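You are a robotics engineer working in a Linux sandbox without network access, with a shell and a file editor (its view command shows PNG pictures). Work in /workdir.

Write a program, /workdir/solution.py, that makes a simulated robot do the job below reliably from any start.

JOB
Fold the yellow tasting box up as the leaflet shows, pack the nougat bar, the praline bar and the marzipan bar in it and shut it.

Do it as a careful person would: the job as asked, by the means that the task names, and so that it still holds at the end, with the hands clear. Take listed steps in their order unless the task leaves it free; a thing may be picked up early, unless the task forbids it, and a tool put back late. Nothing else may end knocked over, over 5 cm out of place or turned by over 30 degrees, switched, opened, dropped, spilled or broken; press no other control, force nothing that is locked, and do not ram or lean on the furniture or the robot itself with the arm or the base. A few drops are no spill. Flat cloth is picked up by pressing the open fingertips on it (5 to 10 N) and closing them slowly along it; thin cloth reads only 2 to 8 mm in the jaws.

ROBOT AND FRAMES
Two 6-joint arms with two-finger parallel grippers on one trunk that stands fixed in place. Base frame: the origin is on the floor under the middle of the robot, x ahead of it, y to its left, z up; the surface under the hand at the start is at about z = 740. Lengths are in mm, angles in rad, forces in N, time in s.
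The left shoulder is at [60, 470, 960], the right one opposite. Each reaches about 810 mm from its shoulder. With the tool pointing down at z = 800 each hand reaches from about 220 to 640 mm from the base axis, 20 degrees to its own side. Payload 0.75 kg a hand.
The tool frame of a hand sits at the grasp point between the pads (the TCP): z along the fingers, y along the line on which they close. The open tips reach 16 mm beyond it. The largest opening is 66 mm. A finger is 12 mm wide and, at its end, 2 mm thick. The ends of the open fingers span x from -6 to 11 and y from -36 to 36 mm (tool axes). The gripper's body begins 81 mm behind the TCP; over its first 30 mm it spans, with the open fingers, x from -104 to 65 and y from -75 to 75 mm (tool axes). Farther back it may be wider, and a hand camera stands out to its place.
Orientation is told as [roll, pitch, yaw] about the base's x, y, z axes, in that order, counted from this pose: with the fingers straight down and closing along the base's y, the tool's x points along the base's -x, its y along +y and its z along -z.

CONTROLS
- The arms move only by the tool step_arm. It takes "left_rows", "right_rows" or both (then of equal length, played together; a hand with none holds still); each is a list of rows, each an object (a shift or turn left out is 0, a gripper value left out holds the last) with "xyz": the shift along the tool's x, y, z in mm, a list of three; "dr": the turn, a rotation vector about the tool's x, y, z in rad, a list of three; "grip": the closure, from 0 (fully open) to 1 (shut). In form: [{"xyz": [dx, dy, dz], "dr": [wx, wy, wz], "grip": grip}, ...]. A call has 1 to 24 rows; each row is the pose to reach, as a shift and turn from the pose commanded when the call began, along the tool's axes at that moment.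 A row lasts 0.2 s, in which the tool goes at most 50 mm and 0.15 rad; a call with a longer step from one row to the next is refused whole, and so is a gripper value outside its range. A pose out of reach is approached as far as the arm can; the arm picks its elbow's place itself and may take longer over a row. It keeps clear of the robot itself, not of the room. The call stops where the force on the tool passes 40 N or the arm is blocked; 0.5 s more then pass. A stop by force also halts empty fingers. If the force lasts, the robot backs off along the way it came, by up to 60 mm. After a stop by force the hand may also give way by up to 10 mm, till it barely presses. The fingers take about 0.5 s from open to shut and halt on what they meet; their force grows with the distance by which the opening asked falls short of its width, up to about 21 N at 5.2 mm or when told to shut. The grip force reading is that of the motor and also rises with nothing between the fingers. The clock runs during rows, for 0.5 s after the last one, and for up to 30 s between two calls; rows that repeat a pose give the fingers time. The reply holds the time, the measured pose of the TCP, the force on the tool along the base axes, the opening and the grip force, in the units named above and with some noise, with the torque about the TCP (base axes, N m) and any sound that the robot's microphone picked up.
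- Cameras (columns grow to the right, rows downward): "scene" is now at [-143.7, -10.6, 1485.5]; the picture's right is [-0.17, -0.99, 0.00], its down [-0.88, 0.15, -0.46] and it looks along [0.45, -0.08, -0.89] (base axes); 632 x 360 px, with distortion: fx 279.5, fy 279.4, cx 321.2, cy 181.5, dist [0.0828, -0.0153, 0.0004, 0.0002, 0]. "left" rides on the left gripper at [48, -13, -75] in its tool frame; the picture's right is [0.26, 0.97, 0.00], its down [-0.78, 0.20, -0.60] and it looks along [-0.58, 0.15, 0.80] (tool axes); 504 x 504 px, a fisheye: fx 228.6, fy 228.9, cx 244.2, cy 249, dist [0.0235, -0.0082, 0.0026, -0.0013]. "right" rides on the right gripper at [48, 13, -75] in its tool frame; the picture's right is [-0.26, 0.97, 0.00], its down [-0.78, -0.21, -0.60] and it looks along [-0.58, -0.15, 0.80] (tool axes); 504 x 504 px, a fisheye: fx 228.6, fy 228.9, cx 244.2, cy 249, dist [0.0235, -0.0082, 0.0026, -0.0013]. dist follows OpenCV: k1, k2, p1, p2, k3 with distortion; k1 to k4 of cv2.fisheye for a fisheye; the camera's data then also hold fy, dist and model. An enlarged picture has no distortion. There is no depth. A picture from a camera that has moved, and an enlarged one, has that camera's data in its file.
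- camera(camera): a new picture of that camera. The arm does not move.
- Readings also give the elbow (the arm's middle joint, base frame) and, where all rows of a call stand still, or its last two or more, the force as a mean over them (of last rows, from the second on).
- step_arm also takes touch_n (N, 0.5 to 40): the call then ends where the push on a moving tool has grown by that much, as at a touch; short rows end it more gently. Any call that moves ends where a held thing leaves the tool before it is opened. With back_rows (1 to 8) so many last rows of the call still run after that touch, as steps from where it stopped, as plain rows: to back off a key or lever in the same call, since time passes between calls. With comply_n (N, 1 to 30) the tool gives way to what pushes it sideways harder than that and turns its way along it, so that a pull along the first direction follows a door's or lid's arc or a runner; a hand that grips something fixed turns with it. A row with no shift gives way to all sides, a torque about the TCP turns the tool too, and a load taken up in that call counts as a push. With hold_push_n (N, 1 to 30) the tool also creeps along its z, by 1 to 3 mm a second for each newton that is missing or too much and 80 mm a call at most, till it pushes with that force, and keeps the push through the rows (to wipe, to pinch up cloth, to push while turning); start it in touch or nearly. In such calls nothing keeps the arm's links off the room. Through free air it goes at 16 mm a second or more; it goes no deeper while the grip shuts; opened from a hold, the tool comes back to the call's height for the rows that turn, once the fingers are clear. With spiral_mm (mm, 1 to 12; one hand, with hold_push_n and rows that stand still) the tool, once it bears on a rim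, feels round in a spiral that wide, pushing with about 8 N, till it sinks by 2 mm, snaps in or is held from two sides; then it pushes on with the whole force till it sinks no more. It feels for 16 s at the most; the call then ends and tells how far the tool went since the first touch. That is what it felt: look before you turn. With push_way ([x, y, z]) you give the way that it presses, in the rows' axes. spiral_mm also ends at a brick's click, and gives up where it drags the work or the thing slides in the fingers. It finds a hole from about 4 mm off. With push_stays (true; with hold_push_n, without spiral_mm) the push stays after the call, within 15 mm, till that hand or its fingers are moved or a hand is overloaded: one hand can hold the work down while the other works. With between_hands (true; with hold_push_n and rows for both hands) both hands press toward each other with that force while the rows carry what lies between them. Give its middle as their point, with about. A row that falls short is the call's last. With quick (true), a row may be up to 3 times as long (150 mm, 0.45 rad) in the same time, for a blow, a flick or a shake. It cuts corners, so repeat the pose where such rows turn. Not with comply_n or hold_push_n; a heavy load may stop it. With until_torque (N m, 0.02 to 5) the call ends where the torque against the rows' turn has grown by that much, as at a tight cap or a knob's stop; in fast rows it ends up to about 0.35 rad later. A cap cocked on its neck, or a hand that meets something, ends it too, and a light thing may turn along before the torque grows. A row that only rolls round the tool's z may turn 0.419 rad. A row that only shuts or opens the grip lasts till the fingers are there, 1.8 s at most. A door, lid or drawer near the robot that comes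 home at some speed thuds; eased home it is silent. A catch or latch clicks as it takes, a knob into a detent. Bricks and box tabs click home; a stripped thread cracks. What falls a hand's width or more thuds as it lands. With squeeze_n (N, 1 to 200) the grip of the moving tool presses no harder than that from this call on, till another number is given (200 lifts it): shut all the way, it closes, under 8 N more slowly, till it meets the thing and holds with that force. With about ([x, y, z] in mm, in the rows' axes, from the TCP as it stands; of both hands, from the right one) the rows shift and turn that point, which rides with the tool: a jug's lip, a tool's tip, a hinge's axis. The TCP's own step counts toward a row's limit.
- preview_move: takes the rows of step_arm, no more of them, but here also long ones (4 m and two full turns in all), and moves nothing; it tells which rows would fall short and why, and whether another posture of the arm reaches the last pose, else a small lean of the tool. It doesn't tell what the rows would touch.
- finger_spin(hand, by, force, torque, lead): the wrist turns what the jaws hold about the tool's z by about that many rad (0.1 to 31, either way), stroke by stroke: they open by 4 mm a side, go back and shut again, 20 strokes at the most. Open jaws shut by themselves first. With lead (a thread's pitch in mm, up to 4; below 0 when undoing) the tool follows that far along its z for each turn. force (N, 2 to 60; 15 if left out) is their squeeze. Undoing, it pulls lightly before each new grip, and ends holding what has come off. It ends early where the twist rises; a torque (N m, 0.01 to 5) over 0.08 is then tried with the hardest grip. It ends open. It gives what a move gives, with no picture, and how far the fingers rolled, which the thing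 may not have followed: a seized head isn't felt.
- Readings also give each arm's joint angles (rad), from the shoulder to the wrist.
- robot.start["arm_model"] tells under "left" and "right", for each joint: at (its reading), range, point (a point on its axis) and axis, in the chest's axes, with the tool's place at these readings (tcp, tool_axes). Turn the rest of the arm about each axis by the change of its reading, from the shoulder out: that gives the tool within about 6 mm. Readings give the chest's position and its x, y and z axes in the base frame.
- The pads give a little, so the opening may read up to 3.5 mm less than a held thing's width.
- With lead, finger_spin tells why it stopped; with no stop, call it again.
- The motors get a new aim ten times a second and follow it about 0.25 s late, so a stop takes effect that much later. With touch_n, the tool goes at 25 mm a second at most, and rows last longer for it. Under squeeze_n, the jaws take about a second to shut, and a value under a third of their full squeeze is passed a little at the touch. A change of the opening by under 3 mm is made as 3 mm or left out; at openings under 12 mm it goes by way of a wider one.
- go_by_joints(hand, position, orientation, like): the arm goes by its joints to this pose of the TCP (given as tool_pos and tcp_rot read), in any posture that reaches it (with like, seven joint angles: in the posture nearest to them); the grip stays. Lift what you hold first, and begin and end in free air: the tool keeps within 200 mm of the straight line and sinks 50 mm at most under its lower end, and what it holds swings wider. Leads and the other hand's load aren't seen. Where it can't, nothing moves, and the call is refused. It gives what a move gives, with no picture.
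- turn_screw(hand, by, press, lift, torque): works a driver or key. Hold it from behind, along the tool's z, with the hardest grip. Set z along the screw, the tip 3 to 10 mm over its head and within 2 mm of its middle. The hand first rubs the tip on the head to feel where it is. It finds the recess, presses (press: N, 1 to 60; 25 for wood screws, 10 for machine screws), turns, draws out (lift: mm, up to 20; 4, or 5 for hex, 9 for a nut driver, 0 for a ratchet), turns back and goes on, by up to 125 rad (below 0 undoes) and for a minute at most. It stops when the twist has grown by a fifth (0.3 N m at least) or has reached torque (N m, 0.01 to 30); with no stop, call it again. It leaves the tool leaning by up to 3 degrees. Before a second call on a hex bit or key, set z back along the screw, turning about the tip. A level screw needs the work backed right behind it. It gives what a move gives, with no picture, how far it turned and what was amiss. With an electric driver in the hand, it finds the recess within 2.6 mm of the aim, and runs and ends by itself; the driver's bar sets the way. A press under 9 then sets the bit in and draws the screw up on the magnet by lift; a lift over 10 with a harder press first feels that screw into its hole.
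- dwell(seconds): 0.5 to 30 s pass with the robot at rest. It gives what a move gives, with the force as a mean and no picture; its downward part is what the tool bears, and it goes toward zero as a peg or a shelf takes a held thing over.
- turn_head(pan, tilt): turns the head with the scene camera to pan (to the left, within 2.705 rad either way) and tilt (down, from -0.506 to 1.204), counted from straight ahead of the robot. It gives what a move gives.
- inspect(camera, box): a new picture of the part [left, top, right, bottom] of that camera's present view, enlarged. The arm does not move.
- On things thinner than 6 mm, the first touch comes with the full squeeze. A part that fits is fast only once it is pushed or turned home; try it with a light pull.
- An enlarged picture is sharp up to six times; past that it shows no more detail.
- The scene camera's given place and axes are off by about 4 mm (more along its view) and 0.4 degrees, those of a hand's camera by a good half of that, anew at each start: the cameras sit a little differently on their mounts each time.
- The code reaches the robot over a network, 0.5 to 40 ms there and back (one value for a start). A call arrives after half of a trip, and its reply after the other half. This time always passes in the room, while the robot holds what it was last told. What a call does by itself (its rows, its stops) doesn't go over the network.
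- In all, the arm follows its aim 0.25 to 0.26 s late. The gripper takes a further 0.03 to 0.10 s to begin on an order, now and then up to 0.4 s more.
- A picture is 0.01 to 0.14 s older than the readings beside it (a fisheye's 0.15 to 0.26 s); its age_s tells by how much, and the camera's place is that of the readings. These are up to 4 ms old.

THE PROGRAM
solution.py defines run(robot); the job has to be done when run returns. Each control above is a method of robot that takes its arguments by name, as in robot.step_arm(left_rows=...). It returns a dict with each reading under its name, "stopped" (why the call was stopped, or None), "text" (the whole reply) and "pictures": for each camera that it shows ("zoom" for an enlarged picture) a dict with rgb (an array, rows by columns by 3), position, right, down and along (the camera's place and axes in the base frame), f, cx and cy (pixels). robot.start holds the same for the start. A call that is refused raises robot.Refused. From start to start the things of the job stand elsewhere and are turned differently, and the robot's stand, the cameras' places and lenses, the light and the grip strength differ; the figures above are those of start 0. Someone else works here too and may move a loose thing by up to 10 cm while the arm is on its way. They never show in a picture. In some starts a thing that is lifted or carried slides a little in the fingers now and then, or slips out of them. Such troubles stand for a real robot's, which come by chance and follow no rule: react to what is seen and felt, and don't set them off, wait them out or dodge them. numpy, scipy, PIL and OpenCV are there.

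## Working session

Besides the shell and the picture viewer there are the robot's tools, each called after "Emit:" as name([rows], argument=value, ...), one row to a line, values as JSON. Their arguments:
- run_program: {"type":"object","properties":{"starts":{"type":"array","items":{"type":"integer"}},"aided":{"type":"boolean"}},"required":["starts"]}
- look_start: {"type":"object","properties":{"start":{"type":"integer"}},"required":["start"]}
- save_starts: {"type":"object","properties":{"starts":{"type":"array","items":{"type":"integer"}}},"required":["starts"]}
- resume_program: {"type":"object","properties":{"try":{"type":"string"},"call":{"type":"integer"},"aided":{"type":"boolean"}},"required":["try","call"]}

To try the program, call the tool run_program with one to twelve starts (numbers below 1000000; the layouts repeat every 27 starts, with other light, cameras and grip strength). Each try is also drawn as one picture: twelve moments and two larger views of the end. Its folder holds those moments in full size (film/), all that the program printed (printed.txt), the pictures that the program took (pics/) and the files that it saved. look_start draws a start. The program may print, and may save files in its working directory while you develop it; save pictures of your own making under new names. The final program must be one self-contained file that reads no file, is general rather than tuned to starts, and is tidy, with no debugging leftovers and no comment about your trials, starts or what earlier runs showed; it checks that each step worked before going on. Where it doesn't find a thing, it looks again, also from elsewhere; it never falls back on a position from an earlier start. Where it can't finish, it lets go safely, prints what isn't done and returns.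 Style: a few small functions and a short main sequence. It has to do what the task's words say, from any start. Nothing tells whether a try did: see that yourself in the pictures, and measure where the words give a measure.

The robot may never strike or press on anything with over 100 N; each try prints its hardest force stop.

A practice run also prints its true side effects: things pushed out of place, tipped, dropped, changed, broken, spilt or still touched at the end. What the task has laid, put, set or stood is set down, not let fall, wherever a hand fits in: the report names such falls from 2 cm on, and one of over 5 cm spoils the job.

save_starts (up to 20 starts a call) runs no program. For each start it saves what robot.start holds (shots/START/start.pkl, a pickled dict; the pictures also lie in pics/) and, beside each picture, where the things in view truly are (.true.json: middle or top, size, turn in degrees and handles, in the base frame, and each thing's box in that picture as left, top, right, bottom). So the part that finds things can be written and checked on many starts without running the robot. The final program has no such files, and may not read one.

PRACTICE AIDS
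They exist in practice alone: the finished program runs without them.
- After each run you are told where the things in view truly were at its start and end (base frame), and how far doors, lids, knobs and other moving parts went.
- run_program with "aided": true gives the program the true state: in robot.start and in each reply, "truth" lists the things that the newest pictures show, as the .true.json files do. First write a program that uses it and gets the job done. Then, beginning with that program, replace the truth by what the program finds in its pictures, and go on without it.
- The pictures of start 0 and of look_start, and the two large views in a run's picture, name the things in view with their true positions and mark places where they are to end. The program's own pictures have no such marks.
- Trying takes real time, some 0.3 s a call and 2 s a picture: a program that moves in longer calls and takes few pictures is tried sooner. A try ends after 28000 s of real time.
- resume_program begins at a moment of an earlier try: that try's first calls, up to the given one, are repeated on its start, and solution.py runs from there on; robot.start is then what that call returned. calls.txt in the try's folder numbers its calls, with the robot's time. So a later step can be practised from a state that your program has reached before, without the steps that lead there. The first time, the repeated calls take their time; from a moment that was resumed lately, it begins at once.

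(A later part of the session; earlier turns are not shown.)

```bash
cd /workdir && wc -l src/*.py dev.py && cat src/a_head.py src/b_arm.py
```

```text
   82 src/a_head.py
  251 src/b_arm.py
   90 src/c_see.py
  190 src/d_box.py
  137 src/e_find.py
  384 src/f_fold.py
  100 src/g_bars.py
  140 src/h_main.py
  168 dev.py
 1542 total
"""Fold the tasting box, pack the three bars and shut it, with two soft-jointed arms."""
import re
from contextlib import suppress
from types import SimpleNamespace

import cv2
import numpy as np
from scipy.optimize import least_squares
from scipy.spatial.transform import Rotation

# Lengths are in mm. Poses are 4 x 4 matrices. A hand's frame has the tool's axes and its
# origin between the fingertips.
X, Y, Z = np.eye(3)
TABLE = 740.0
TIP = np.array([3.3, 0.0, 15.2])  # from the TCP


class Trouble(Exception):
    """Something did not work."""


def require(condition, complaint):
    if not condition:
        raise Trouble(complaint)


# ---------------------------------------------------------------- geometry

def unit(v):
    return np.asarray(v, float) / np.linalg.norm(v)


def shift(*v):
    m = np.eye(4)
    m[:3, 3] = np.ravel(v)
    return m


def turn(vector, about=(0, 0, 0)):
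    """The turn by a rotation vector about a point."""
    m = np.eye(4)
    m[:3, :3] = cv2.Rodrigues(np.asarray(vector, float))[0]
    m[:3, 3] = about - m[:3, :3] @ about
    return m


def spin(axis, degrees, about=(0, 0, 0)):
    return turn(unit(axis) * np.radians(degrees), about)


def inv(m):
    return np.linalg.inv(m)


def rotvec(m):
    return Rotation.from_matrix(m[:3, :3]).as_rotvec()


def apply(m, points):
    return np.asarray(points, float) @ m[:3, :3].T + m[:3, 3]


def between(a, b, t):
    m = turn(rotvec(b @ inv(a)) * t) @ a
    m[:3, 3] = a[:3, 3] + t * (b[:3, 3] - a[:3, 3])
    return m


def hand_pose(point, along, across, part=(0, 0, 0)):
    """The hand pose with its fingers along `along`, its y near `across` and `part` at `point`."""
    z = unit(along)
    x = unit(np.cross(across, z))
    m = shift(point)
    m[:3, :3] = np.column_stack([x, np.cross(z, x), z])
    return m @ shift(-np.asarray(part, float))


def lean(tilt, heading):
    """Straight down, leant by `tilt` degrees toward `heading` degrees."""
    t, h = np.radians([tilt, heading])
    return np.array([np.sin(t) * np.cos(h), np.sin(t) * np.sin(h), -np.cos(t)])



# ---------------------------------------------------------------- arms

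LOW = np.array([-3.0, -1.75, 0.30, -2.95, 0.12, -2.95])
HIGH = np.array([3.0, 1.17, 3.05, 2.95, 2.10, 2.95])
BODY = np.array([(20, 75, -90), (20, -75, -90), (-20, 75, -90), (-20, -75, -90), (62, 0, -90), (-107, 25, -97),
                 (-107, -25, -97)])  # the outermost corners of a gripper's body
STIFFNESS = np.array([43, 265, 227, 10, 37, 10]) * 1e3  # N mm a radian
# How far the command has to lead each joint against its friction, going forward and going back.
FRICTION = np.array([[2, 10, 8, 3, 2, 3], [-3, -27, -5, -3, -7, -3]]) * 1e-3
TRIM = np.array([60, 25, 20, 100, 40, 50]) * 1e-3  # the most that is added to make up for a lag


def links(side, q):
    """The frames of the six joints and of the hand; side is 1 on the right, -1 on the left."""
    steps = (shift(60, -470 * side, 960) @ turn(Z * side * q[0]), turn(Y * q[1]),
             shift(60, 0, 300) @ turn(Y * q[2]), shift(0, 0, 300) @ turn(Z * side * q[3]),
             turn(Y * q[4]), turn(Z * side * q[5]), shift(200 * Z + TIP))
    frames = [steps[0]]
    for step in steps[1:]:
        frames.append(frames[-1] @ step)
    return frames


def joint_axes(side, q):
    """The direction of each joint's axis and a point on it."""
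    frames = links(side, q)[:6]
    return (np.array([m[:3, :3] @ a for m, a in zip(frames, (Z * side, Y, Y, Z * side, Y, Z * side))]),
            np.array([m[:3, 3] for m in frames]))


def jacobian(side, q, point):
    axes, pivots = joint_axes(side, q)
    return np.cross(axes, point - pivots).T


def solve(side, pose):
    """The joint angles for a hand pose, with the elbow up and the wrist bent forward."""
    w = apply(pose, -200 * Z - TIP) - [60, -470 * side, 960]
    upper, crook = np.hypot(60, 300), np.arctan2(60, 300)
    d = min(np.linalg.norm(w), upper + 299.9)
    waist = np.arctan2(w[1], w[0])
    shoulder = (np.arctan2(np.hypot(w[0], w[1]), w[2]) - crook
                - np.arccos((upper ** 2 + d ** 2 - 300 ** 2) / (2 * upper * d)))
    elbow = np.pi + crook - np.arccos((upper ** 2 + 300 ** 2 - d ** 2) / (600 * upper))
    m = inv(turn(Z * waist) @ turn(Y * (shoulder + elbow))) @ pose
    return np.array([side * waist, shoulder, elbow, side * np.arctan2(m[1, 2], m[0, 2]),
                     np.arccos(np.clip(m[2, 2], -1, 1)), side * np.arctan2(m[2, 1], -m[2, 0])])


def leeway(q):
    """How far the joints are from the nearest of their limits."""
    return min((q - LOW).min(), (HIGH - q).min())


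def headroom(pose):
    """How far the gripper's body is above the table."""
    return apply(pose, BODY)[:, 2].min() - TABLE


def short_steps(rows):
    """The hands' commands row by row after the first, with rows put in where a step is too long."""
    result = []
    for old, new in zip(rows, rows[1:]):
        pairs = [(a, b, gap) for (a, _), (b, gap) in zip(old, new)]
        count = 1 + int(max(max(np.linalg.norm(b[:3, 3] - a[:3, 3]) / 46, np.linalg.norm(rotvec(b @ inv(a))) / 0.145)
                            for a, b, _ in pairs))
        result += [[(between(a, b, (i + 1) / count), gap) for a, b, gap in pairs] for i in range(count)]
    return result


class Arm:
    """One arm. Goals are true hand poses; `error` is the joints' true angle less their reading.

    A path is a list of (joint goal, strain, opening); the strain is the extra command that makes
    the soft joints push with a force.
    """

    def __init__(self, rig, name):
        self.rig, self.name, self.side = rig, name, 1 if name == "right" else -1
        self.error, self.opening, self.friction = np.zeros(6), self.gap(), FRICTION.copy()
        self.take_readings()

    def take_readings(self):
        """At the start and after a stop the robot's command is the pose that it reads."""
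        self.command, self.goal = self.read_pose(), self.read_joints()
        self.lead, self.strain = np.zeros(6), np.zeros(6)

    def read_pose(self):
        reply = self.rig.reply
        m = shift(reply[self.name + "_tool_pos"])
        m[:3, :3] = Rotation.from_euler("xyz", reply[self.name + "_tcp_rot"]).as_matrix() * [-1, 1, -1]
        return m @ shift(TIP)

    def read_joints(self):
        return solve(self.side, self.read_pose())

    def pose(self):
        """Where the hand is."""
        return links(self.side, self.read_joints() + self.error)[-1]

    def aim(self):
        """Where the hand was last sent."""
        return links(self.side, self.goal + self.error)[-1]

    def lag(self):
        return np.linalg.norm((self.aim() - self.pose())[:3, 3])

    def gap(self):
        return self.rig.reply[self.name + "_finger_gap"]

    def line(self, poses, speed=80, forces=(0, 0, 0), part=(0, 0, 0), gaps=None, trim=0):
        """The path along straight lines through the poses, `part` pushing with a force at each."""
        path, a, start, opening = [], self.aim(), self.strain, self.opening
        gaps = np.broadcast_to(opening if gaps is None else gaps, len(poses))
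        for b, force, gap in zip(poses, np.broadcast_to(forces, (len(poses), 3)), gaps):
            end = force @ jacobian(self.side, solve(self.side, b), apply(b, part)) / STIFFNESS + trim
            length = np.linalg.norm(b[:3, 3] - a[:3, 3]) + 250 * np.abs(end - start).max()
            count = int(max(length / (0.2 * speed), np.linalg.norm(rotvec(b @ inv(a))) / min(0.13, speed / 600))) + 1
            for t in np.arange(1, count + 1) / count:
                path.append((solve(self.side, between(a, b, t)) - self.error, start + t * (end - start),
                             opening + t * (gap - opening)))
            a, start, opening = b, end, gap
        return path

    def swing(self, pose, gap=None):
        """The path on which the fingertips go straight to the pose and the wrist's joints turn evenly."""
        first, last = self.goal + self.error, solve(self.side, pose)
        a, b = self.aim()[:3, 3], pose[:3, 3]
        count = int(max(np.linalg.norm(b - a) / 40, np.abs(last - first)[3:].max() / 0.13)) + 1
        joints = np.linspace(first, last, count + 1)
        for q, point in zip(joints[:-1], np.linspace(a, b, count + 1)):
            for _ in range(4):
                tip = links(self.side, q)[-1][:3, 3]
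                j = jacobian(self.side, q, tip)[:, :3]
                q[:3] += np.linalg.solve(j.T @ j + 400 * np.eye(3), j.T @ (point - tip))
        return [(q - self.error, np.zeros(6), self.opening if gap is None else gap) for q in joints[1:]]

    def commands(self, path):
        """The poses and openings to command for a path, each joint led by its friction."""
        if (min(leeway(row[0]) for row in path) < min(0, leeway(self.goal) - 0.01)
                or min(headroom(links(self.side, row[0] + self.error)[-1]) for row in path) < 5):
            raise Trouble(f"the {self.name} hand cannot reach there")
        track = []
        for q, strain, self.opening in path:
            step = q + strain - self.goal - self.strain
            share = np.clip(np.abs(step) / 0.002, 0, 1)
            self.lead += share * (np.where(step > 0, *self.friction) - self.lead)
            self.goal, self.strain = q, strain
            track.append((links(self.side, q + strain + self.lead)[-1], self.opening))
        return track

    def move(self, *poses, speed=80, forces=(0, 0, 0), part=(0, 0, 0), gaps=None, **options):
        self.rig.play({self: self.line(poses, speed, forces, part, gaps)}, **options)

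    def track(self, poses, forces=(0, 0, 0), gaps=None):
        """Goes through the poses one by one and pushes the harder the more the hand lags."""
        trim, gaps = np.zeros(6), np.broadcast_to(self.opening if gaps is None else gaps, len(poses))
        for pose, force, gap in zip(poses, np.broadcast_to(forces, (len(poses), 3)), gaps):
            self.rig.play({self: self.line([pose], 50, force, gaps=gap, trim=trim)})
            trim = np.clip(trim + 0.65 * (self.goal - self.read_joints()), -TRIM, TRIM)

    def settle(self):
        """Makes up for what the free hand still lacks of its goal."""
        for _ in range(3):
            if self.lag() < 2:
                break
            self.lead += np.clip(self.goal - self.read_joints(), -0.02, 0.02)
            self.jaws(self.opening, rows=1)

    def rise(self, height=90):
        """Eases off and lifts the hand straight up to a height over the table."""
        here = self.aim()
        self.move(here, shift(0, 0, max(0, TABLE + height - here[2, 3])) @ here, speed=120)

    def press(self, force):
        """Pushes where the hand is; a stop by force only means that it pushes hard enough."""
        here = self.aim()
        try:
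            self.move(here, forces=force, rest=1)
        except Trouble:
            self.move(here, forces=0.6 * np.asarray(force))

    def travel(self, pose, gap=None, **options):
        self.rig.play({self: self.swing(pose, gap)}, **options)

    def jaws(self, gap, rows=3, **options):
        self.rig.play({self: [(self.goal, self.strain, gap)] * rows}, **options)


class Rig:
    """The robot with its latest readings."""

    def __init__(self, robot):
        self.robot, self.reply, self.clicks = robot, robot.start, 0
        self.arms = self.left, self.right = Arm(self, "left"), Arm(self, "right")

    def other(self, arm):
        return self.left if arm is self.right else self.right

    def call(self, control, **arguments):
        try:
            reply = getattr(self.robot, control)(**arguments)
        except self.robot.Refused as why:
            raise Trouble(f"{control} was refused: {why}") from why
        if "left_tool_pos" in reply:
            self.reply = reply
        self.clicks += " ".join(re.findall("heard:.*", reply["text"])).count("click")
        return reply

    def feel_friction(self):
        """Rocks all joints a little, to learn how far they lag."""
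        middles = {arm: arm.goal for arm in self.arms}
        for turn_number in range(7):
            back = turn_number % 2
            self.play({arm: [(q + (0.5 - back) * 0.02 * k, np.zeros(6), arm.opening) for k in (1, 2, 2)]
                       for arm, q in middles.items()})
            for arm in middles:
                arm.friction[back] += 0.35 * (arm.goal - arm.read_joints()) * [1, 1, 1, 0, 1, 0]

    def send(self, arms, steps, options):
        rows = {}
        for arm, track in zip(arms, zip(*steps)):
            moves = [(shift(TIP) @ inv(arm.command) @ m @ shift(-TIP), gap) for m, gap in track]
            rows[arm.name + "_rows"] = [dict(xyz=m[:3, 3].tolist(), dr=rotvec(m).tolist(),
                                             grip=float(np.clip(1 - gap / 66, 0, 1))) for m, gap in moves]
        reply = self.call("step_arm", **rows, **options)
        for arm, (command, _) in zip(arms, steps[-1]):
            arm.command = command
        return reply

    def play(self, paths, rest=0, **options):
        """Runs paths, one for each arm given, side by side, and rests for so many rows."""
        arms, count = list(paths), max(len(path) for path in paths.values()) + rest
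        steps = list(zip(*[arm.commands(path + path[-1:] * (count - len(path))) for arm, path in paths.items()]))
        while steps:
            steps = short_steps([[(arm.command, 0) for arm in arms]] + steps)
            reply = self.send(arms, steps[:24], options)
            slipped = re.search(r"row (\d+).*left the tool", reply["stopped"] or "")
            short = max(map(float, re.findall(r"short by ([\d.]+) mm", reply["text"])), default=0)
            if slipped:
                idle = [arm for arm in self.arms if arm not in arms]
                steps, arms = [step + [(arm.command, arm.opening) for arm in idle] for step in steps], arms + idle
                for arm in arms:
                    arm.command = arm.read_pose()
            elif reply["stopped"] or short > 3:
                for arm in self.arms if reply["stopped"] else arms:
                    arm.take_readings()
                raise Trouble(f"a move fell short: {reply['stopped'] or 'out of reach'}")
            steps = steps[max(int(slipped[1]) - 1, 1) if slipped else 24:]
```

```bash
cd /workdir && cat src/c_see.py src/d_box.py
```

```text
# ---------------------------------------------------------------- pictures

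def camera_pose(picture):
    m = shift(picture["position"])
    m[:3, :3] = np.column_stack([picture["right"], picture["down"], picture["along"]])
    u, _, v = np.linalg.svd(m[:3, :3])
    m[:3, :3] = u @ v
    return m


def project(picture, points):
    """The pixels of points given in the camera's frame."""
    r = np.hypot(points[..., 0], points[..., 1]) + 1e-9
    k = picture.get("dist", [0, 0, 0, 0])
    if picture.get("model") == "fisheye":
        t = np.arctan2(r, points[..., 2])
        t = t * (1 + k[0] * t ** 2 + k[1] * t ** 4 + k[2] * t ** 6 + k[3] * t ** 8)
    else:
        t = r / np.maximum(points[..., 2], 1e-3)
        t = t * (1 + k[0] * t ** 2 + k[1] * t ** 4)
    return np.stack([picture["cx"] + picture["f"] * t / r * points[..., 0],
                     picture["cy"] + picture.get("fy", picture["f"]) * t / r * points[..., 1]], -1)


def sample(image, pixels):
    pixels = pixels.astype(np.float32)
    return cv2.remap(image, pixels[..., 0], pixels[..., 1], cv2.INTER_LINEAR)


def peaks(strength, offsets, width):
    """For each row, the offset and height of the best peak, near ones being preferred."""
    k = np.argmax(strength * np.exp(-(offsets / width) ** 2 / 2), 1).clip(1, len(offsets) - 2)
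    a, b, c = (strength[np.arange(len(k)), k + i] for i in (-1, 0, 1))
    return offsets[k] + (offsets[1] - offsets[0]) / 2 * np.clip((a - c) / (a - 2 * b + c - 1e-6), -1, 1), b


def robust_step(jacobian, misses, weights, scale, prior, drift):
    """Least squares that discount outliers; `prior` holds the step to -`drift`."""
    step = np.zeros(jacobian.shape[1])
    for widen in (3, 2, 1, 1, 1):
        w = weights / (1 + ((misses - jacobian @ step) / (widen * scale)) ** 2) ** 2
        information = jacobian.T @ (jacobian * w[:, None])
        step = np.linalg.solve(information + prior, jacobian.T @ (w * misses) - prior @ drift)
    return step, w, information


FINGER = [4.7, 0.02, 1.635, 0.422, 0.084]


def finger_outline(gap):
    """Points along the fingertips' outline as the hand's camera sees it, their directions and insides."""
    w, inner, outer, flare, toe = FINGER
    edges = (((w, inner, 0), (-w, inner, 0), 0.15), ((w, outer, 0), (w + 9.7, outer + 30 * flare, -30), 0.08),
             ((-w, inner, 0), (-w - 9.7, inner + 30 * toe, -30), 0.08))
    points, tangents, insides = [], [], []
    for side in (1, -1):
        for a, b, margin in edges:
            a, b, c = ((np.array(p) + [0, gap / 2, 0]) * [1, side, 1] for p in (a, b, (0, 3, -10)))
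            for t in np.linspace(margin, 1 - margin, 12):
                points.append(a + t * (b - a))
                tangents.append(unit(b - a))
                insides.append(c)
    return np.array(points), np.array(tangents), np.array(insides)


def outward(picture, points, tangents, insides):
    """The pixels of edge points and the unit normals that point away from their insides."""
    pixels = project(picture, points)
    d = project(picture, points + 0.1 * tangents) - pixels
    normals = d[:, ::-1] * [1, -1] / (np.linalg.norm(d, axis=1, keepdims=True) + 1e-9)
    return pixels, normals * np.sign(((pixels - project(picture, insides)) * normals).sum(1, keepdims=True))


def find_mount(picture, mount, gap):
    """The camera's place on its hand, corrected by where it sees the open fingertips."""
    light = cv2.GaussianBlur(np.log(picture["rgb"].mean(2, dtype=np.float32) + 20), (0, 0), 0.7)
    points, tangents, insides = finger_outline(gap)
    for reach in (25, 20, 12, 6, 3, 2, 2):
        view = inv(mount)
        pixels, normals = outward(picture, apply(view, points), tangents @ view[:3, :3].T, apply(view, insides))
        offsets = np.arange(-reach - 0.5, reach + 0.6, 0.5)
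        profile = sample(light, pixels[:, None] + offsets[:, None] * normals[:, None])
        misses, height = peaks(profile[:, 2:] - profile[:, :-2], offsets[1:-1], reach)
        jacobian = np.stack([((project(picture, apply(view, points - 0.1 * e)) - pixels) * normals).sum(1) * 10
                             for e in np.eye(3)], 1)
        step, w, _ = robust_step(jacobian, misses, 1.0 * (height > 0.08), max(reach / 4, 0.6), np.eye(3) * 0.01, np.zeros(3))
        mount = shift(step) @ mount
    return mount, w.mean()



# ---------------------------------------------------------------- the box

# The box's frame lies on the table under the middle of the base, x to its right side and y to
# its lid. Each panel has its parent and its outline in the flat blank, counter-clockwise; the
# outline's last two corners are the ends of its crease.
CARD = 3.0
PANELS = {
    "base": (None, [(-81.5, -61.5), (81.5, -61.5), (81.5, 61.5), (-81.5, 61.5)]),
    "front wall": ("base", [(-82.5, -98.5), (82.5, -98.5), (82.5, -61.5), (-82.5, -61.5)]),
    "wall top": ("front wall", [(-78.5, -104.8), (78.5, -104.8), (78.5, -98.5), (-78.5, -98.5)]),
    "inner wall": ("wall top", [(-75.5, -139.5), (-62.5, -139.5), (-61, -142.5), (-28.5, -142.5), (-27, -139.5),
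                                (27, -139.5), (28.5, -142.5), (61, -142.5), (62.5, -139.5), (75.5, -139.5),
                                (78.5, -104.8), (-78.5, -104.8)]),
    "back wall": ("base", [(82.5, 99.7), (-82.5, 99.7), (-82.5, 61.5), (82.5, 61.5)]),
    "lid": ("back wall", [(77.5, 211.6), (-77.5, 211.6), (-77.5, 99.7), (77.5, 99.7)]),
    "lid flap": ("lid", [(60.5, 242), (-60.5, 242), (-72.5, 211.6), (72.5, 211.6)]),
    "right side": ("base", [(118.3, -58.3), (118.3, 59.3), (81.5, 59.3), (81.5, -58.3)]),
    "right front ear": ("right side", [(84, -104.8), (106, -104.8), (116, -85), (116, -58.3), (84, -58.3)]),
    "right back ear": ("right side", [(116, 84), (106.5, 103.5), (84, 103.5), (84, 59.3), (116, 59.3)]),
    "right lid wing": ("lid", [(84, 108.3), (89.5, 111.5), (97.5, 121), (105.8, 137.5), (105.8, 195), (76, 206.5), (76, 105.5)]),
}
PANELS.update({name.replace("right", "left"): (parent.replace("right", "left"),
                                               [(-x, y) for x, y in outline[-3::-1] + outline[:-3:-1]])
               for name, (parent, outline) in PANELS.items() if "right" in name})
NAMES = list(PANELS)
SLOTS = [[(x, -56.5), (x, -52), (x + 36.5, -52), (x + 36.5, -56.5)] for x in (-63, 26.5)]


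def crease(name):
    """The middle of a panel's crease in the flat blank, and the axis about which it folds up."""
    a, b = (np.array([x, y, CARD / 2]) for x, y in PANELS[name][1][-2:])
    return (a + b) / 2, unit(b - a)


def lineage(name):
    return [name] + lineage(PANELS[name][0]) if name else []


def edge_marks():
    """Points along all outlines: their places, directions, panels, and the crease each lies on, if any."""
    marks = []
    for name, outline in [(name, outline) for name, (_, outline) in PANELS.items()] + [("base", s) for s in SLOTS]:
        corners = np.column_stack([outline, np.full(len(outline), CARD / 2)])
        joined = [n for n in NAMES[1:] if name in (n, PANELS[n][0])]
        for a, b in zip(corners, np.roll(corners, -1, 0)):
            count = int(np.linalg.norm(b - a) / 4)
            for t in (np.arange(count) + 0.5) / max(count, 1):
                p = a + t * (b - a)
                on = [n for n in joined if np.linalg.norm(np.cross(p - crease(n)[0], crease(n)[1])) < 2
                      and abs(unit(b - a) @ crease(n)[1]) > 0.99
                      and np.linalg.norm(p - crease(n)[0]) < np.linalg.norm(crease(n)[0][:2] - PANELS[n][1][-1]) + 2]
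                marks.append((p, unit(b - a), NAMES.index(name), NAMES.index(on[0]) if on else 0))
    return [np.array(column) for column in zip(*marks)]


MARKS = edge_marks()
MOVES = np.array([[n in lineage(name) for n in NAMES[1:]] for name in NAMES])


class Box:
    """The box's pose and the angle of each crease in degrees, as far as they are known."""

    def __init__(self, pose):
        self.pose, self.angles = pose, dict.fromkeys(NAMES, 0.0)
        self.lid_down = False  # pressed on its lid, the box lifts its tray

    def frames(self):
        """For each panel, what takes its points from the flat blank to the robot's frame."""
        point, axis = crease("back wall")
        frames = {"base": self.pose @ spin(axis, -self.angles["back wall"] * self.lid_down, point)}
        for name in NAMES[1:]:
            point, axis = crease(name)
            frames[name] = frames[PANELS[name][0]] @ spin(axis, self.angles[name], point)
        return frames

    def outlines(self):
        """All outline points in the robot's frame, and how the panel of each is turned."""
        frames = np.array(list(self.frames().values()))[MARKS[2]]
        return np.einsum("nij,nj->ni", frames[:, :3, :3], MARKS[0]) + frames[:, :3, 3], frames[:, :3, :3]

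    def play(self):
        """How many degrees each crease may be off; one that has not been bent is flat."""
        return [5.0 if abs(self.angles[name]) > 1 else 0.01 for name in NAMES[1:]]

    def way(self, *vector):
        """A direction or a force, from the box's frame to the robot's."""
        return self.pose[:3, :3] @ np.ravel(vector)

    def hands(self, along, across, part=(0, 0, 0)):
        """What gives the pose of a hand, turned like this, whose `part` is at a point of the box's frame."""
        return lambda *point: self.pose @ hand_pose(np.ravel(point), along, across, part)

    def visible_edges(self, eye):
        """The outline points of the faces turned to the eye: places, directions, insides, panels."""
        _, directions, panels, creases = MARKS
        points, turns = self.outlines()
        facing = ((eye - points) * turns[:, :, 2]).sum(1) / np.linalg.norm(eye - points, axis=1)
        points = points + np.sign(facing)[:, None] * turns[:, :, 2] * CARD / 2
        folded = np.array(list(self.angles.values()))[creases] > 50
        seen = (np.abs(facing) > 0.12) & ((creases == 0) | (folded & (facing < 0)))
        for i, (frame, (_, outline)) in enumerate(zip(self.frames().values(), PANELS.values())):
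            p, e = apply(inv(frame), points) - Z * CARD / 2, apply(inv(frame), eye) - Z * CARD / 2
            t = p[:, 2] / (p[:, 2] - e[2] + 1e-9)
            hit = p[:, :2] + t[:, None] * (e[:2] - p[:, :2])
            hull = cv2.convexHull(np.float32(outline))[:, 0]
            sides = np.roll(hull, -1, 0) - hull
            inside = ((hit[:, None, 1] - hull[:, 1]) * sides[:, 0] - (hit[:, None, 0] - hull[:, 0]) * sides[:, 1]
                      > -np.linalg.norm(sides, axis=1)).all(1)
            seen &= ~(inside & (t > 0) & (t < 1) & (panels != i))
        tangents = np.einsum("nij,nj->ni", turns, directions)
        return points[seen], tangents[seen], (points + np.cross(turns[:, :, 2], tangents))[seen], panels[seen]


class View:
    """A picture made ready for finding the edges of yellow card."""

    def __init__(self, picture, pose):
        rgb = cv2.GaussianBlur(picture["rgb"].astype(np.float32), (0, 0), 0.7)
        self.picture, self.pose, self.rgb = picture, pose, rgb
        self.yellow = np.clip(np.log((np.minimum(rgb[..., 0], rgb[..., 1]) + 12) / (rgb[..., 2] + 12)), 0, 1.1)
        self.light = rgb.max(2)
        self.card = self.yellow > 0.6
        coloured = np.uint8((self.light + 12 > 1.6 * (rgb.min(2) + 12)) & (self.yellow < 0.3))
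        self.hidden = ~self.card & ((self.light < 0.45 * np.percentile(np.r_[self.light[self.card], 160], 70))
                                    | (cv2.morphologyEx(coloured, cv2.MORPH_CLOSE, np.ones((21, 21))) > 0))

    def pixels(self, points):
        return project(self.picture, apply(inv(self.pose), points))

    def misfit(self, box):
        """The areas where the box's shape and the yellow in the picture differ, and where both are."""
        shape = np.zeros(self.card.shape, np.uint8)
        for frame, (_, outline) in zip(box.frames().values(), PANELS.values()):
            corners = np.column_stack([outline, np.full(len(outline), CARD / 2)])
            rim = np.linspace(corners, np.roll(corners, -1, 0), 8, endpoint=False, axis=1).reshape(-1, 3)
            cv2.fillPoly(shape, [np.int32(self.pixels(apply(frame, rim)).round())], 1)
        near = cv2.dilate(shape, np.ones((41, 41), np.uint8)) > 0
        return (((shape > 0) != self.card) & near & ~self.hidden).sum(), ((shape > 0) & self.card).sum()

    def match(self, box, reach):
        """For each outline point in view, how far outside of it the card ends in the picture."""
        points, tangents, insides, panels = box.visible_edges(self.pose[:3, 3])
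        view = inv(self.pose)
        local = apply(view, points)
        pixels, normals = outward(self.picture, local, tangents @ view[:3, :3].T, apply(view, insides))
        height, width = self.light.shape
        shown = (np.abs(pixels - [width / 2, height / 2]) < [width / 2 - 4, height / 2 - 4]).all(1) & (local[:, 2] > 15)
        require(shown.any(), "the box is not in view")
        points, local, pixels, normals, panels = (a[shown] for a in (points, local, pixels, normals, panels))
        offsets = np.arange(-reach - 4, reach + 4.1, 0.5)
        line = pixels[:, None] + offsets[:, None] * normals[:, None]
        yellow, light = sample(self.yellow, line), sample(self.light, line)
        hidden = (light[:, 16:] < 0.45 * light[:, :-16]) & (light[:, 16:] < 75) & (yellow[:, 16:] < 0.25)
        drop = (yellow[:, 7:-9] - yellow[:, 9:-7]) * (yellow[:, 4:-12] > 0.55) * ~hidden
        misses, strength = peaks(drop, offsets[8:-8], reach)
        slopes = np.stack([((project(self.picture, local + 0.1 * e) - pixels) * normals).sum(1) * 10
                           for e in view[:3, :3].T], 1)
        return SimpleNamespace(points=points, panels=panels, pixels=pixels, slopes=slopes, misses=misses,
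                               found=strength > 0.08, covered=(yellow.max(1) < 0.3) & (light.max(1) < 75))


def fit_box(view, box, arm=None, slip=4.0, bend=3.0, reaches=(20, 12, 8, 5, 3, 3)):
    """Refines the box's pose and angles, and the errors of the arm that bears the camera.

    `slip` tells in mm how far the box may have slid, `bend` in degrees how far a crease may be off.
    """
    spread = np.r_[slip, slip, np.radians(slip / 3), np.radians(np.broadcast_to(bend, len(NAMES) - 1)), [0.015] * 6]
    prior, total = np.diag(4 / spread ** 2), np.zeros(len(spread))
    for reach in reaches:
        m, frames = view.match(box, reach), box.frames()
        axes = [Z] + [frames[n][:3, :3] @ crease(n)[1] for n in NAMES[1:]]
        pivots = [box.pose[:3, 3]] + [apply(frames[n], crease(n)[0]) for n in NAMES[1:]]
        joints, points = joint_axes(arm.side, arm.read_joints() + arm.error) if arm else np.zeros((2, 6, 3))
        turns = (np.cross(np.r_[axes, -joints], m.points[:, None] - np.r_[pivots, points]) * m.slopes[:, None]).sum(2)
        turns[:, 1:-6] *= MOVES[m.panels] - box.lid_down * MOVES[NAMES.index("back wall")] * 1
        step, _, information = robust_step(np.c_[m.slopes[:, :2], turns], m.misses, 1.0 * m.found,
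                                           max(reach / 3, 0.8), prior * max(1, reach / 4) ** 2, total)
        total += step
        box.pose = shift(*step[:2], 0) @ turn(Z * step[2], box.pose[:3, 3]) @ box.pose
        for name, change in zip(NAMES[1:], np.degrees(step[3:-6])):
            box.angles[name] += change
        if arm:
            arm.error = arm.error + step[-6:]
            view.pose = arm.pose() @ arm.mount
    m = view.match(box, 3)
    m.good = m.found & (np.abs(m.misses) < 1.5)
    m.doubt = np.sqrt(np.diag(np.linalg.inv(information + prior)))
    return m
```

```bash
cd /workdir && cat src/f_fold.py
```

```text
# ---------------------------------------------------------------- handling the box

def park(*arms):
    """Lifts the hands together and takes them out of the scene camera's way."""
    rig = arms[0].rig
    for _ in range(3):
        heights = np.array([arm.aim()[2, 3] - TABLE for arm in arms])
        lifts = np.clip(200 - heights, 0, max(0, 90 - heights.min()))
        rig.play({arm: arm.line([arm.aim(), shift(lift * Z) @ arm.aim()], 120) for arm, lift in zip(arms, lifts)})
        if max(arm.lag() for arm in arms) < 12:
            break
        for arm in arms:
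            arm.take_readings()
    rig.play({arm: arm.swing(hand_pose([300, -400 * arm.side, 980], -Z, Y)) for arm in arms})


def approach(arm, pose, gap):
    arm.travel(pose, gap, rest=1)
    look(arm)


def offset(box, goal):
    """How far the box is from a pose, in mm and in degrees."""
    return np.linalg.norm(goal[:2, 3] - box.pose[:2, 3]), np.degrees(rotvec(goal @ inv(box.pose))[2])


def shove(rig, goal):
    """Slides the flat blank to a pose under the fingertips of both hands, turning it 65 degrees at most."""
    box, arms = rig.box, (rig.left, rig.right)
    step = apply(goal, MIDDLE) - apply(box.pose, MIDDLE)
    angle = np.clip(offset(box, goal)[1], -65, 65) * (np.linalg.norm(step) < 80)
    ways = [box.pose] + [shift(step) @ box.pose @ spin(Z, a, MIDDLE) for a in np.linspace(0, angle, 5)]
    spots = np.mgrid[-65:66:13, -85:196:20, 2:3].reshape(3, -1).T
    points, tracks = np.array([apply(way, spots) for way in ways]), {}
    for arm in arms:
        stretch = np.linalg.norm(points[..., :2] - [280, -550 * arm.side], axis=2)
        best = (stretch + 2 * np.maximum(abs(points[..., 0] - 390) - 80, 0)).max(0).argmin()
        tracks[arm] = [hand_pose(point, lean(23, 90 * arm.side), Y) for point in points[:, best]]
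        approach(arm, shift(0, 0, 55) @ tracks[arm][0], 0)
        tracks[arm][0][:3, 3] = apply(box.pose, spots[best])
    rig.play({arm: arm.line([poses[0], poses[0]], forces=[0 * Z, -11 * Z]) for arm, poses in tracks.items()})
    for i in range(1, len(ways)):
        steps = {arm: poses[i][:3, 3] - poses[i - 1][:3, 3] for arm, poses in tracks.items()}
        count = int(max(np.linalg.norm(step) for step in steps.values()) / 14) + 1
        paths = {}
        for arm, poses in tracks.items():
            force = 2.5 * steps[arm] / (np.linalg.norm(steps[arm]) + 2) - 11 * Z
            paths[arm] = [arm.line([between(poses[i - 1], poses[i], (k + 1) / count)], forces=force)[-1] for k in range(count)]
        rig.play(paths)
    box.pose = ways[-1]


def hold(arm, x, y, tilt=30, force=17, heading=None, across=-X):
    """Presses the box onto the table with the shut fingertips."""
    at = arm.rig.box.hands(lean(tilt, 90 + 90 * arm.side if heading is None else heading), across)
    approach(arm, at(x, y, 65), 0)
    arm.move(at(x, y, 12), at(x, y, 2))
    arm.press(-force * Z)


class Finger:
    """The outer finger of an open hand, placed by its tip's distance out from a crease and its height."""

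    def __init__(self, arm, name, tilt=48, along=0):
        point, axis = crease(name)
        self.arm, self.box, self.tilt = arm, arm.rig.box, tilt
        self.origin, self.out = point * [1, 1, 0] + along * axis, np.cross(Z, axis)
        self.flip = -1 if self.out[0] > 0.5 else 1

    def part(self, gap=66):
        return (gap / 2 + 0.5) * self.flip * Y

    def at(self, distance, height, gap=66):
        along = -self.vector(90 - self.tilt)
        return self.box.hands(along, self.flip * self.out, self.part(gap))(self.origin + distance * self.out + height * Z)

    def place(self):
        """The tip's distance and height as they are."""
        tip = apply(inv(self.box.pose) @ self.arm.pose(), self.part()) - self.origin
        return tip @ self.out, tip[2]

    def vector(self, degrees):
        return np.cos(np.radians(degrees)) * self.out + np.sin(np.radians(degrees)) * Z

    def behind(self, degrees, radius, gap=66):
        """The pose in which the tip touches the back of a panel that is folded so far."""
        point = radius * self.vector(degrees) + CARD / 2 * (Z + self.vector(degrees - 90))
        return self.at(point @ self.out, point[2], gap)

    def move(self, poses, forces=((0, 0, 0),), speed=50):
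        """Goes through the poses, pushing with forces that are given in the box's frame."""
        self.arm.move(*poses, forces=[self.box.way(force) for force in forces], part=self.part(), speed=speed)

    def land(self, distance):
        """Comes down close over the table and looks."""
        self.arm.travel(self.at(distance + 3, 55), 66)
        self.arm.move(self.at(distance, 13), rest=1)
        look(self.arm)

    def slide_under(self, start, end):
        self.move([self.at(start, 2), self.at(end, 2)])
        self.arm.settle()

    def pry(self, edge, lever, angles):
        """Lifts flat card by the tip's friction on its edge, round a hinge that is `lever` away."""
        self.land(edge + 10)
        self.move([self.at(edge + 6.5, 1)])
        self.move([self.at(edge + 5, -3), self.at(edge, -3)], [-2 * Z, -2 * Z - 3 * self.out], 25)
        self.move([self.at(edge, 5)], [-3 * self.out], 6)
        require(self.place()[0] < edge + 4, "the finger has not reached the card")
        arc = [(lever - 1) * self.vector(a) for a in angles]
        self.move([self.at(edge - lever + p @ self.out, 1 + p[2]) for p in arc],
                  [0.7 * self.vector(a + 90) - 3 * self.vector(a) for a in angles], 60)

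    def sweep(self, top, radius, seconds):
        """Bends the panel that lies on the finger to `top` degrees and holds it there, so that it keeps a bend."""
        for force in 4, 7, 10, 13:
            self.move([self.at(radius - 4, 15)], [force * Z])
            if self.place()[1] > 11:
                break
        self.arm.move(self.at(radius - 4, 15, 24), gaps=24, forces=4 * Z, part=self.part(24), rest=1)
        self.arm.track([self.behind(a, radius, 24) for a in [*range(55, top - 8, 15), top, top]])
        self.arm.rig.call("dwell", seconds=seconds)
        self.arm.move(self.at(-5, radius + 5, 24), self.at(12, 44, 24), self.at(40, 62, 24))


# ---------------------------------------------------------------- folding

# Where the box stands for the steps: with its lid away from the robot, or to the left.
MID, NEAR, ACROSS = on_table(395, 0, -90), on_table(365, 0, -90), on_table(385, -55)
FRONT_FREE = 424  # from this x on, a hand fits between the robot and the flat front wall
# While the jaws roll the front wall: the inner fingertip's y and z in the box's frame, its push along both, the opening.
ROLL = np.array([(-78, 58, 0, 0, 36), (-60, 61, 1, 0, 36), (-47, 56, 1.5, -1.5, 36), (-39, 46, 1, -3, 36),
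                 (-36, 37, 0, -5, 35), (-37, 29, -0.5, -5, 33), (-38, 21, -0.5, -4, 30), (-38, 12, 0, -3, 29)])
# The angles of the back wall, the lid and the hand, and how far up the lid it pushes.
CLOSING = [(50, 18, 50, 70), (75, 20, 50, 65), (88, 32, 45, 60), (90, 50, 35, 57), (90, 60, 30, 57), (90, 66, 28, 57)]


def fold_side(rig, arm):
    """Folds up the side by that arm. The flat blank is first tipped up, which lets the fingers under."""
    other, name = rig.other(arm), arm.name + " side"
    finger = Finger(arm, name)
    if rig.box.angles[other.name + " side"] < 40:
        hold(other, -103 * arm.side, 0, 18, 13)
        lifter = Finger(arm, name, 18)
        lifter.pry(37, 200, [*range(4, 52, 6), 52, *range(46, 12, -6)])
        lifter.move([lifter.at(55, 55)])
        arm.travel(finger.at(55, 55))
        finger.move([finger.at(50, 10)], speed=80)
        finger.slide_under(48, 24)
        at = rig.box.hands(lean(25, 90 - 90 * arm.side), -X)
        other.rise(35)
        other.move(at(-38 * arm.side, 20, 35), at(-38 * arm.side, 20, 2))
        other.press(-17 * Z)
        rig.box.angles.update({name: 9, other.name + " side": 15})
        look(arm, 8)
    else:
        hold(other, -38 * arm.side, 20)
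        finger.land(50)
        finger.slide_under(48, 24)
    finger.sweep(141, 27, 15)


def fold_ear(rig, arm, end):
    """Pinches an ear from above and twists it far in; end is -1 at the front and 1 at the back."""
    box, name = rig.box, f"{arm.name} {'front' if end < 0 else 'back'} ear"

    def at(angle, flip, height=99):
        point = [arm.side * height, end * (92 - 0.21 * (height - 99)), CARD / 2]
        return (box.frames()[arm.name + " side"] @ spin(crease(name)[1], angle, crease(name)[0])
                @ hand_pose(point, [-arm.side, 0.21 * end, 0], flip * Z))

    hold(rig.other(arm), -38 * arm.side, -20 * end)
    flip = max((1, -1), key=lambda f: min(leeway(solve(arm.side, at(a, f))) for a in range(0, 165, 5)))
    approach(arm, at(box.angles[name], flip, 140), 30)
    arm.move(at(box.angles[name], flip))
    arm.jaws(0, squeeze_n=200)
    box.angles[arm.name + " side"] = 86
    arm.move(*[at(a, flip) for a in np.linspace(box.angles[name], 165, 9)[1:]], speed=100, rest=10)
    box.angles[arm.name + " side"] = 90
    arm.move(*[at(a, flip) for a in np.linspace(165, 88, 5)[1:]], speed=100)
    arm.jaws(20)
    arm.move(at(88, flip, 150))
    box.angles[arm.name + " side"] = 83


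def drag(arm, x):
    """Slides the box to a distance from the robot, under the fingertips that hold it down."""
    box = arm.rig.box
    for _ in range(3):
        step, start = x - box.pose[0, 3], arm.pose()
        if abs(step) > 4:
            arm.move(shift(step * X) @ arm.aim(), forces=2.5 * np.sign(step) * X - 13 * Z, speed=40)
            arm.press(-17 * Z)
            box.pose = shift(*(arm.pose() - start)[:2, 3], 0) @ box.pose


def pry_front(rig):
    """Pries up the inner wall's edge. Each try moves the box on a little, as the table's edge may be in the way."""
    hold(rig.left, -38, 22)
    drag(rig.left, max(FRONT_FREE, rig.box.pose[0, 3] + 9))
    finger = Finger(rig.right, "front wall", 20, 12)
    finger.pry(78, 78, (9, 18, 27, 36))
    finger.move([finger.at(84, 58)])


def raise_front(rig):
    """Gets under the front wall and bends it up."""
    hold(rig.left, -38, 22)
    drag(rig.left, max(FRONT_FREE, rig.box.pose[0, 3]))
    finger = Finger(rig.right, "front wall", 20, 12)
    finger.land(85)
    finger.slide_under(82, 72)
    finger.tilt = 33
    arc = ((8, 55), (16, 38), (35, 29), (55, 27), (75, 27), (97, 27))
    finger.move([finger.behind(*step) for step in arc],
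                [2.2 * finger.vector(a + 90) - np.cos(np.radians(a)) * finger.out for a, _ in arc])
    rig.call("dwell", seconds=1)
    finger.move([finger.at(20, 25), finger.at(62, 22)], speed=80)
    rig.box.angles["wall top"] = 7


def bend_inner_wall(rig):
    """Pinches the inner wall and bends it inward; unbent, its crease is too stiff to be rolled."""
    box, right = rig.box, rig.right
    wall, inner = box.angles["front wall"], box.angles["front wall"] + box.angles["wall top"]

    def at(wall, inner, reach=6):
        point = [45, -61.5, CARD / 2] + 37 * lean(90 + wall, -90) + reach * lean(90 + inner, -90)
        return box.hands(lean(90 - max(inner, 65), 90) - 0.36 * X, -Y)(point)

    hold(rig.left, -38, 22)
    approach(right, box.hands(-Z - 0.36 * X, -Y)(45, -75, 95), 40)
    right.move(shift(20 * Z) @ at(wall, inner, 65), at(wall, inner, 60), at(wall, inner))
    right.settle()
    right.jaws(0, squeeze_n=200)
    require(1 < right.gap() < 6, "the inner wall is not in the hand")
    right.move(at(45, 85), at(40, 105), at(36, 124), forces=[-5 * Z, -8 * Z, -8 * Z], speed=50, rest=10)
    right.move(at(48, 100))
    right.jaws(30)
    right.move(at(48, 100, 60))
    box.angles["front wall"] = 46


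def hold_front(arm, x=0, y=-49, heading=90):
    """Lays the broad side of the shut fingers on the front wall, with the tips beyond it."""
    at = arm.rig.box.hands(lean(62, heading), -lean(90, heading))
    approach(arm, at([x, y, 80] - 30 * lean(90, heading)), 0)
    arm.move(at(x, y, 52), at(x, y, 42))
    arm.settle()


def roll_front(rig):
    """Rolls the inner wall over the ears between the jaws, and keeps it pinched."""
    box, right, at = rig.box, rig.right, rig.box.hands(-Z - 0.2 * X, -Y)
    hold(rig.left, -38, 22)
    approach(right, at(45, -75, 95), 36)
    if box.angles["front wall"] < 75:
        right.move(at(45, -128, 95), at(45, -125, 58))
        right.track([at(45, y - gap / 2, z) for y, z, _, _, gap in ROLL], [box.way(0, *f) for f in ROLL[:, 2:4]], ROLL[:, 4])
    else:
        right.move(at(45, -54, 60), at(45, -54, 12))
    for _ in range(3):
        right.move(at(45, -54, 9), at(45, -57, 9), gaps=[22, 0], rest=6)
        if right.gap() < 10.5:
            break
    require(6 < right.gap() < 18, "the inner wall has not come down")
    box.angles.update({"front wall": 89, "wall top": 70, "inner wall": 110, "left side": 88, "right side": 88,
                       "left front ear": 90, "right front ear": 90})


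def lock_front(rig):
    """While the right hand pinches the rolled wall, the left presses on it till its tabs click."""
    box, left, clicks = rig.box, rig.left, rig.clicks
    roll_front(rig)
    left.move(left.aim(), left.aim() @ shift(-70 * Z), shift(0, 90, 20) @ left.aim() @ shift(-70 * Z), speed=120)
    left.travel(box.hands(lean(62, 12), -X)(-170, -70, 85))
    hold_front(left, -52, -45, 12)
    for force, squeeze in (10, 8), (14, 8), (2, 200), (14, 200), (18, 4):
        rig.right.jaws(0, squeeze_n=squeeze)
        left.press(box.way(0, force / 12, -force))
        if rig.clicks > clicks:
            break
    require(rig.clicks > clicks, "the tabs have not clicked")
    rig.right.jaws(36, squeeze_n=200)
    box.angles.update({"front wall": 90, "wall top": 84, "inner wall": 96})


def take_front(rig):
    """Pinches the locked front wall with the right hand; gives the hand's pose in the box's frame."""
    grip = hand_pose([0, -58, 17], -Z, -Y)
    approach(rig.right, shift(0, 0, 70) @ rig.box.pose @ grip, 36)
    rig.right.move(rig.box.pose @ grip)
    rig.right.jaws(0, rows=6, squeeze_n=8)
    return grip


def slide_tray(rig, goal):
    grip = take_front(rig)
    rig.right.move(*[shift(Z) @ between(rig.box.pose, goal, t) @ grip for t in np.linspace(0, 1, 6)], speed=60)
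    rig.right.settle()
    rig.box.pose = goal
    rig.right.jaws(30, squeeze_n=200)


def start_back(rig):
    """Tips the tray to get a finger under the lid, and lifts the lid so that it stays off the table."""
    box, right = rig.box, rig.right
    grip = take_front(rig)
    finger = Finger(rig.left, "left lid wing")
    finger.land(57)
    held = right.aim()
    right.move(box.pose @ spin(X, 10, -63 * Y) @ inv(box.pose) @ held)
    finger.slide_under(52, 10)
    right.move(held)
    right.jaws(30, squeeze_n=200)
    right.rise(80)
    hold(right, 10, 10, 28)
    arc = [shift(box.way(95 * (lean(90 + a, 90) - Y))) @ finger.at(12, 1) for a in (10, 20, 30, 40, 50)]
    rig.left.move(*arc, rest=10)
    rig.left.move(*arc[::-1], finger.at(60, 15))


def bend_on_lid(rig, arm, name, top, spot, heading):
    """Bends a wing or the flap, while the other hand presses the lid down beside it."""
    finger = Finger(arm, name)
    finger.land(54)
    finger.move([finger.at(12, 13), finger.at(12, 4)])
    arm.settle()
    hold(rig.other(arm), *spot, 35, 14, heading, lean(90, heading) * (1 if heading > 135 else -1))
    rig.box.lid_down = True
    look(arm, 10)
    finger.move([finger.at(14, 1)], [-Z])
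    finger.sweep(top, 23, 5)


def on_lid(box, wall, lid, reach, off=0):
    """A point on the lid's outer face and the way to push there, both in the box's frame."""
    shape = Box(np.eye(4))
    shape.angles.update({"back wall": wall, "lid": lid})
    frame = shape.frames()["lid"]
    return apply(frame, [0, 99.7 + reach, -off]), frame[:3, 2]


def raise_back(rig):
    """Pushes the back wall upright by the lid."""
    box, at = rig.box, rig.box.hands(lean(50, -90), X)
    hold_front(rig.right)
    rig.right.press(box.way(0, 4, -14))
    rig.left.travel(at(0, 260, 60), 0)
    rig.left.move(at(0, 240, 25), rest=1)
    look(rig.left)
    points, ways = zip(*[on_lid(box, *angles, 85) for angles in ((30, 0), (45, 5), (60, 10), (75, 15), (88, 30), (90, 42))])
    rig.left.move(at(0, 195, 18))
    rig.left.move(*[at(p) for p in points], forces=[2 * box.way(w) for w in ways], speed=70, rest=5)
    rig.left.move(*[at(p) for p in points[:1:-1]], at(on_lid(box, 45, 10, 85, 35)[0]), at(0, 230, 150))


def shut_lid(rig):
    """The left hand brings the lid over and backs the box; the right guides the flap in behind the front wall."""
    box, left, right = rig.box, rig.left, rig.right

    def pusher(wall, lid, tilt, reach, off=0):
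        return box.hands(lean(tilt, -90), Y, -33 * Y)(on_lid(box, wall, lid, reach, off)[0])

    hold_front(rig.right)
    rig.right.press(box.way(0, 4, -14))
    approach(left, pusher(45, 10, 50, 70, 35), 66)
    left.move(*[pusher(*step) for step in CLOSING], part=-33 * Y, speed=70,
              forces=[3 * box.way(on_lid(box, *step[:2], 0)[1]) for step in CLOSING])
    box.angles.update({"back wall": 90, "lid": 66})
    right.move(right.aim(), shift(0, 0, 10) @ right.aim() @ shift(0, 0, -40))
    right.move(shift(box.way(0, -60, 50)) @ right.aim())
    at = box.hands(lean(30, 90), Y, 1.7 * Y)
    right.travel(at(0, -150, 90))
    right.move(at(0, -92, 46), rest=1)
    look(right)
    right.track([at(0, y, z) for y, z in ((-82, 45), (-62, 45), (-52, 45), (-47, 45), (-47, 45), (-49, 36))])
    start = left.aim()
    left.move(shift(-8 * Z) @ start, shift(-16 * Z) @ start, forces=[box.way(0, -3, -5), box.way(0, -3, -7)], speed=40)
    right.move(at(0, -58, 52), at(0, -90, 70))
    left.move(shift(-21 * Z) @ start, forces=-8 * Z, rest=10)
```

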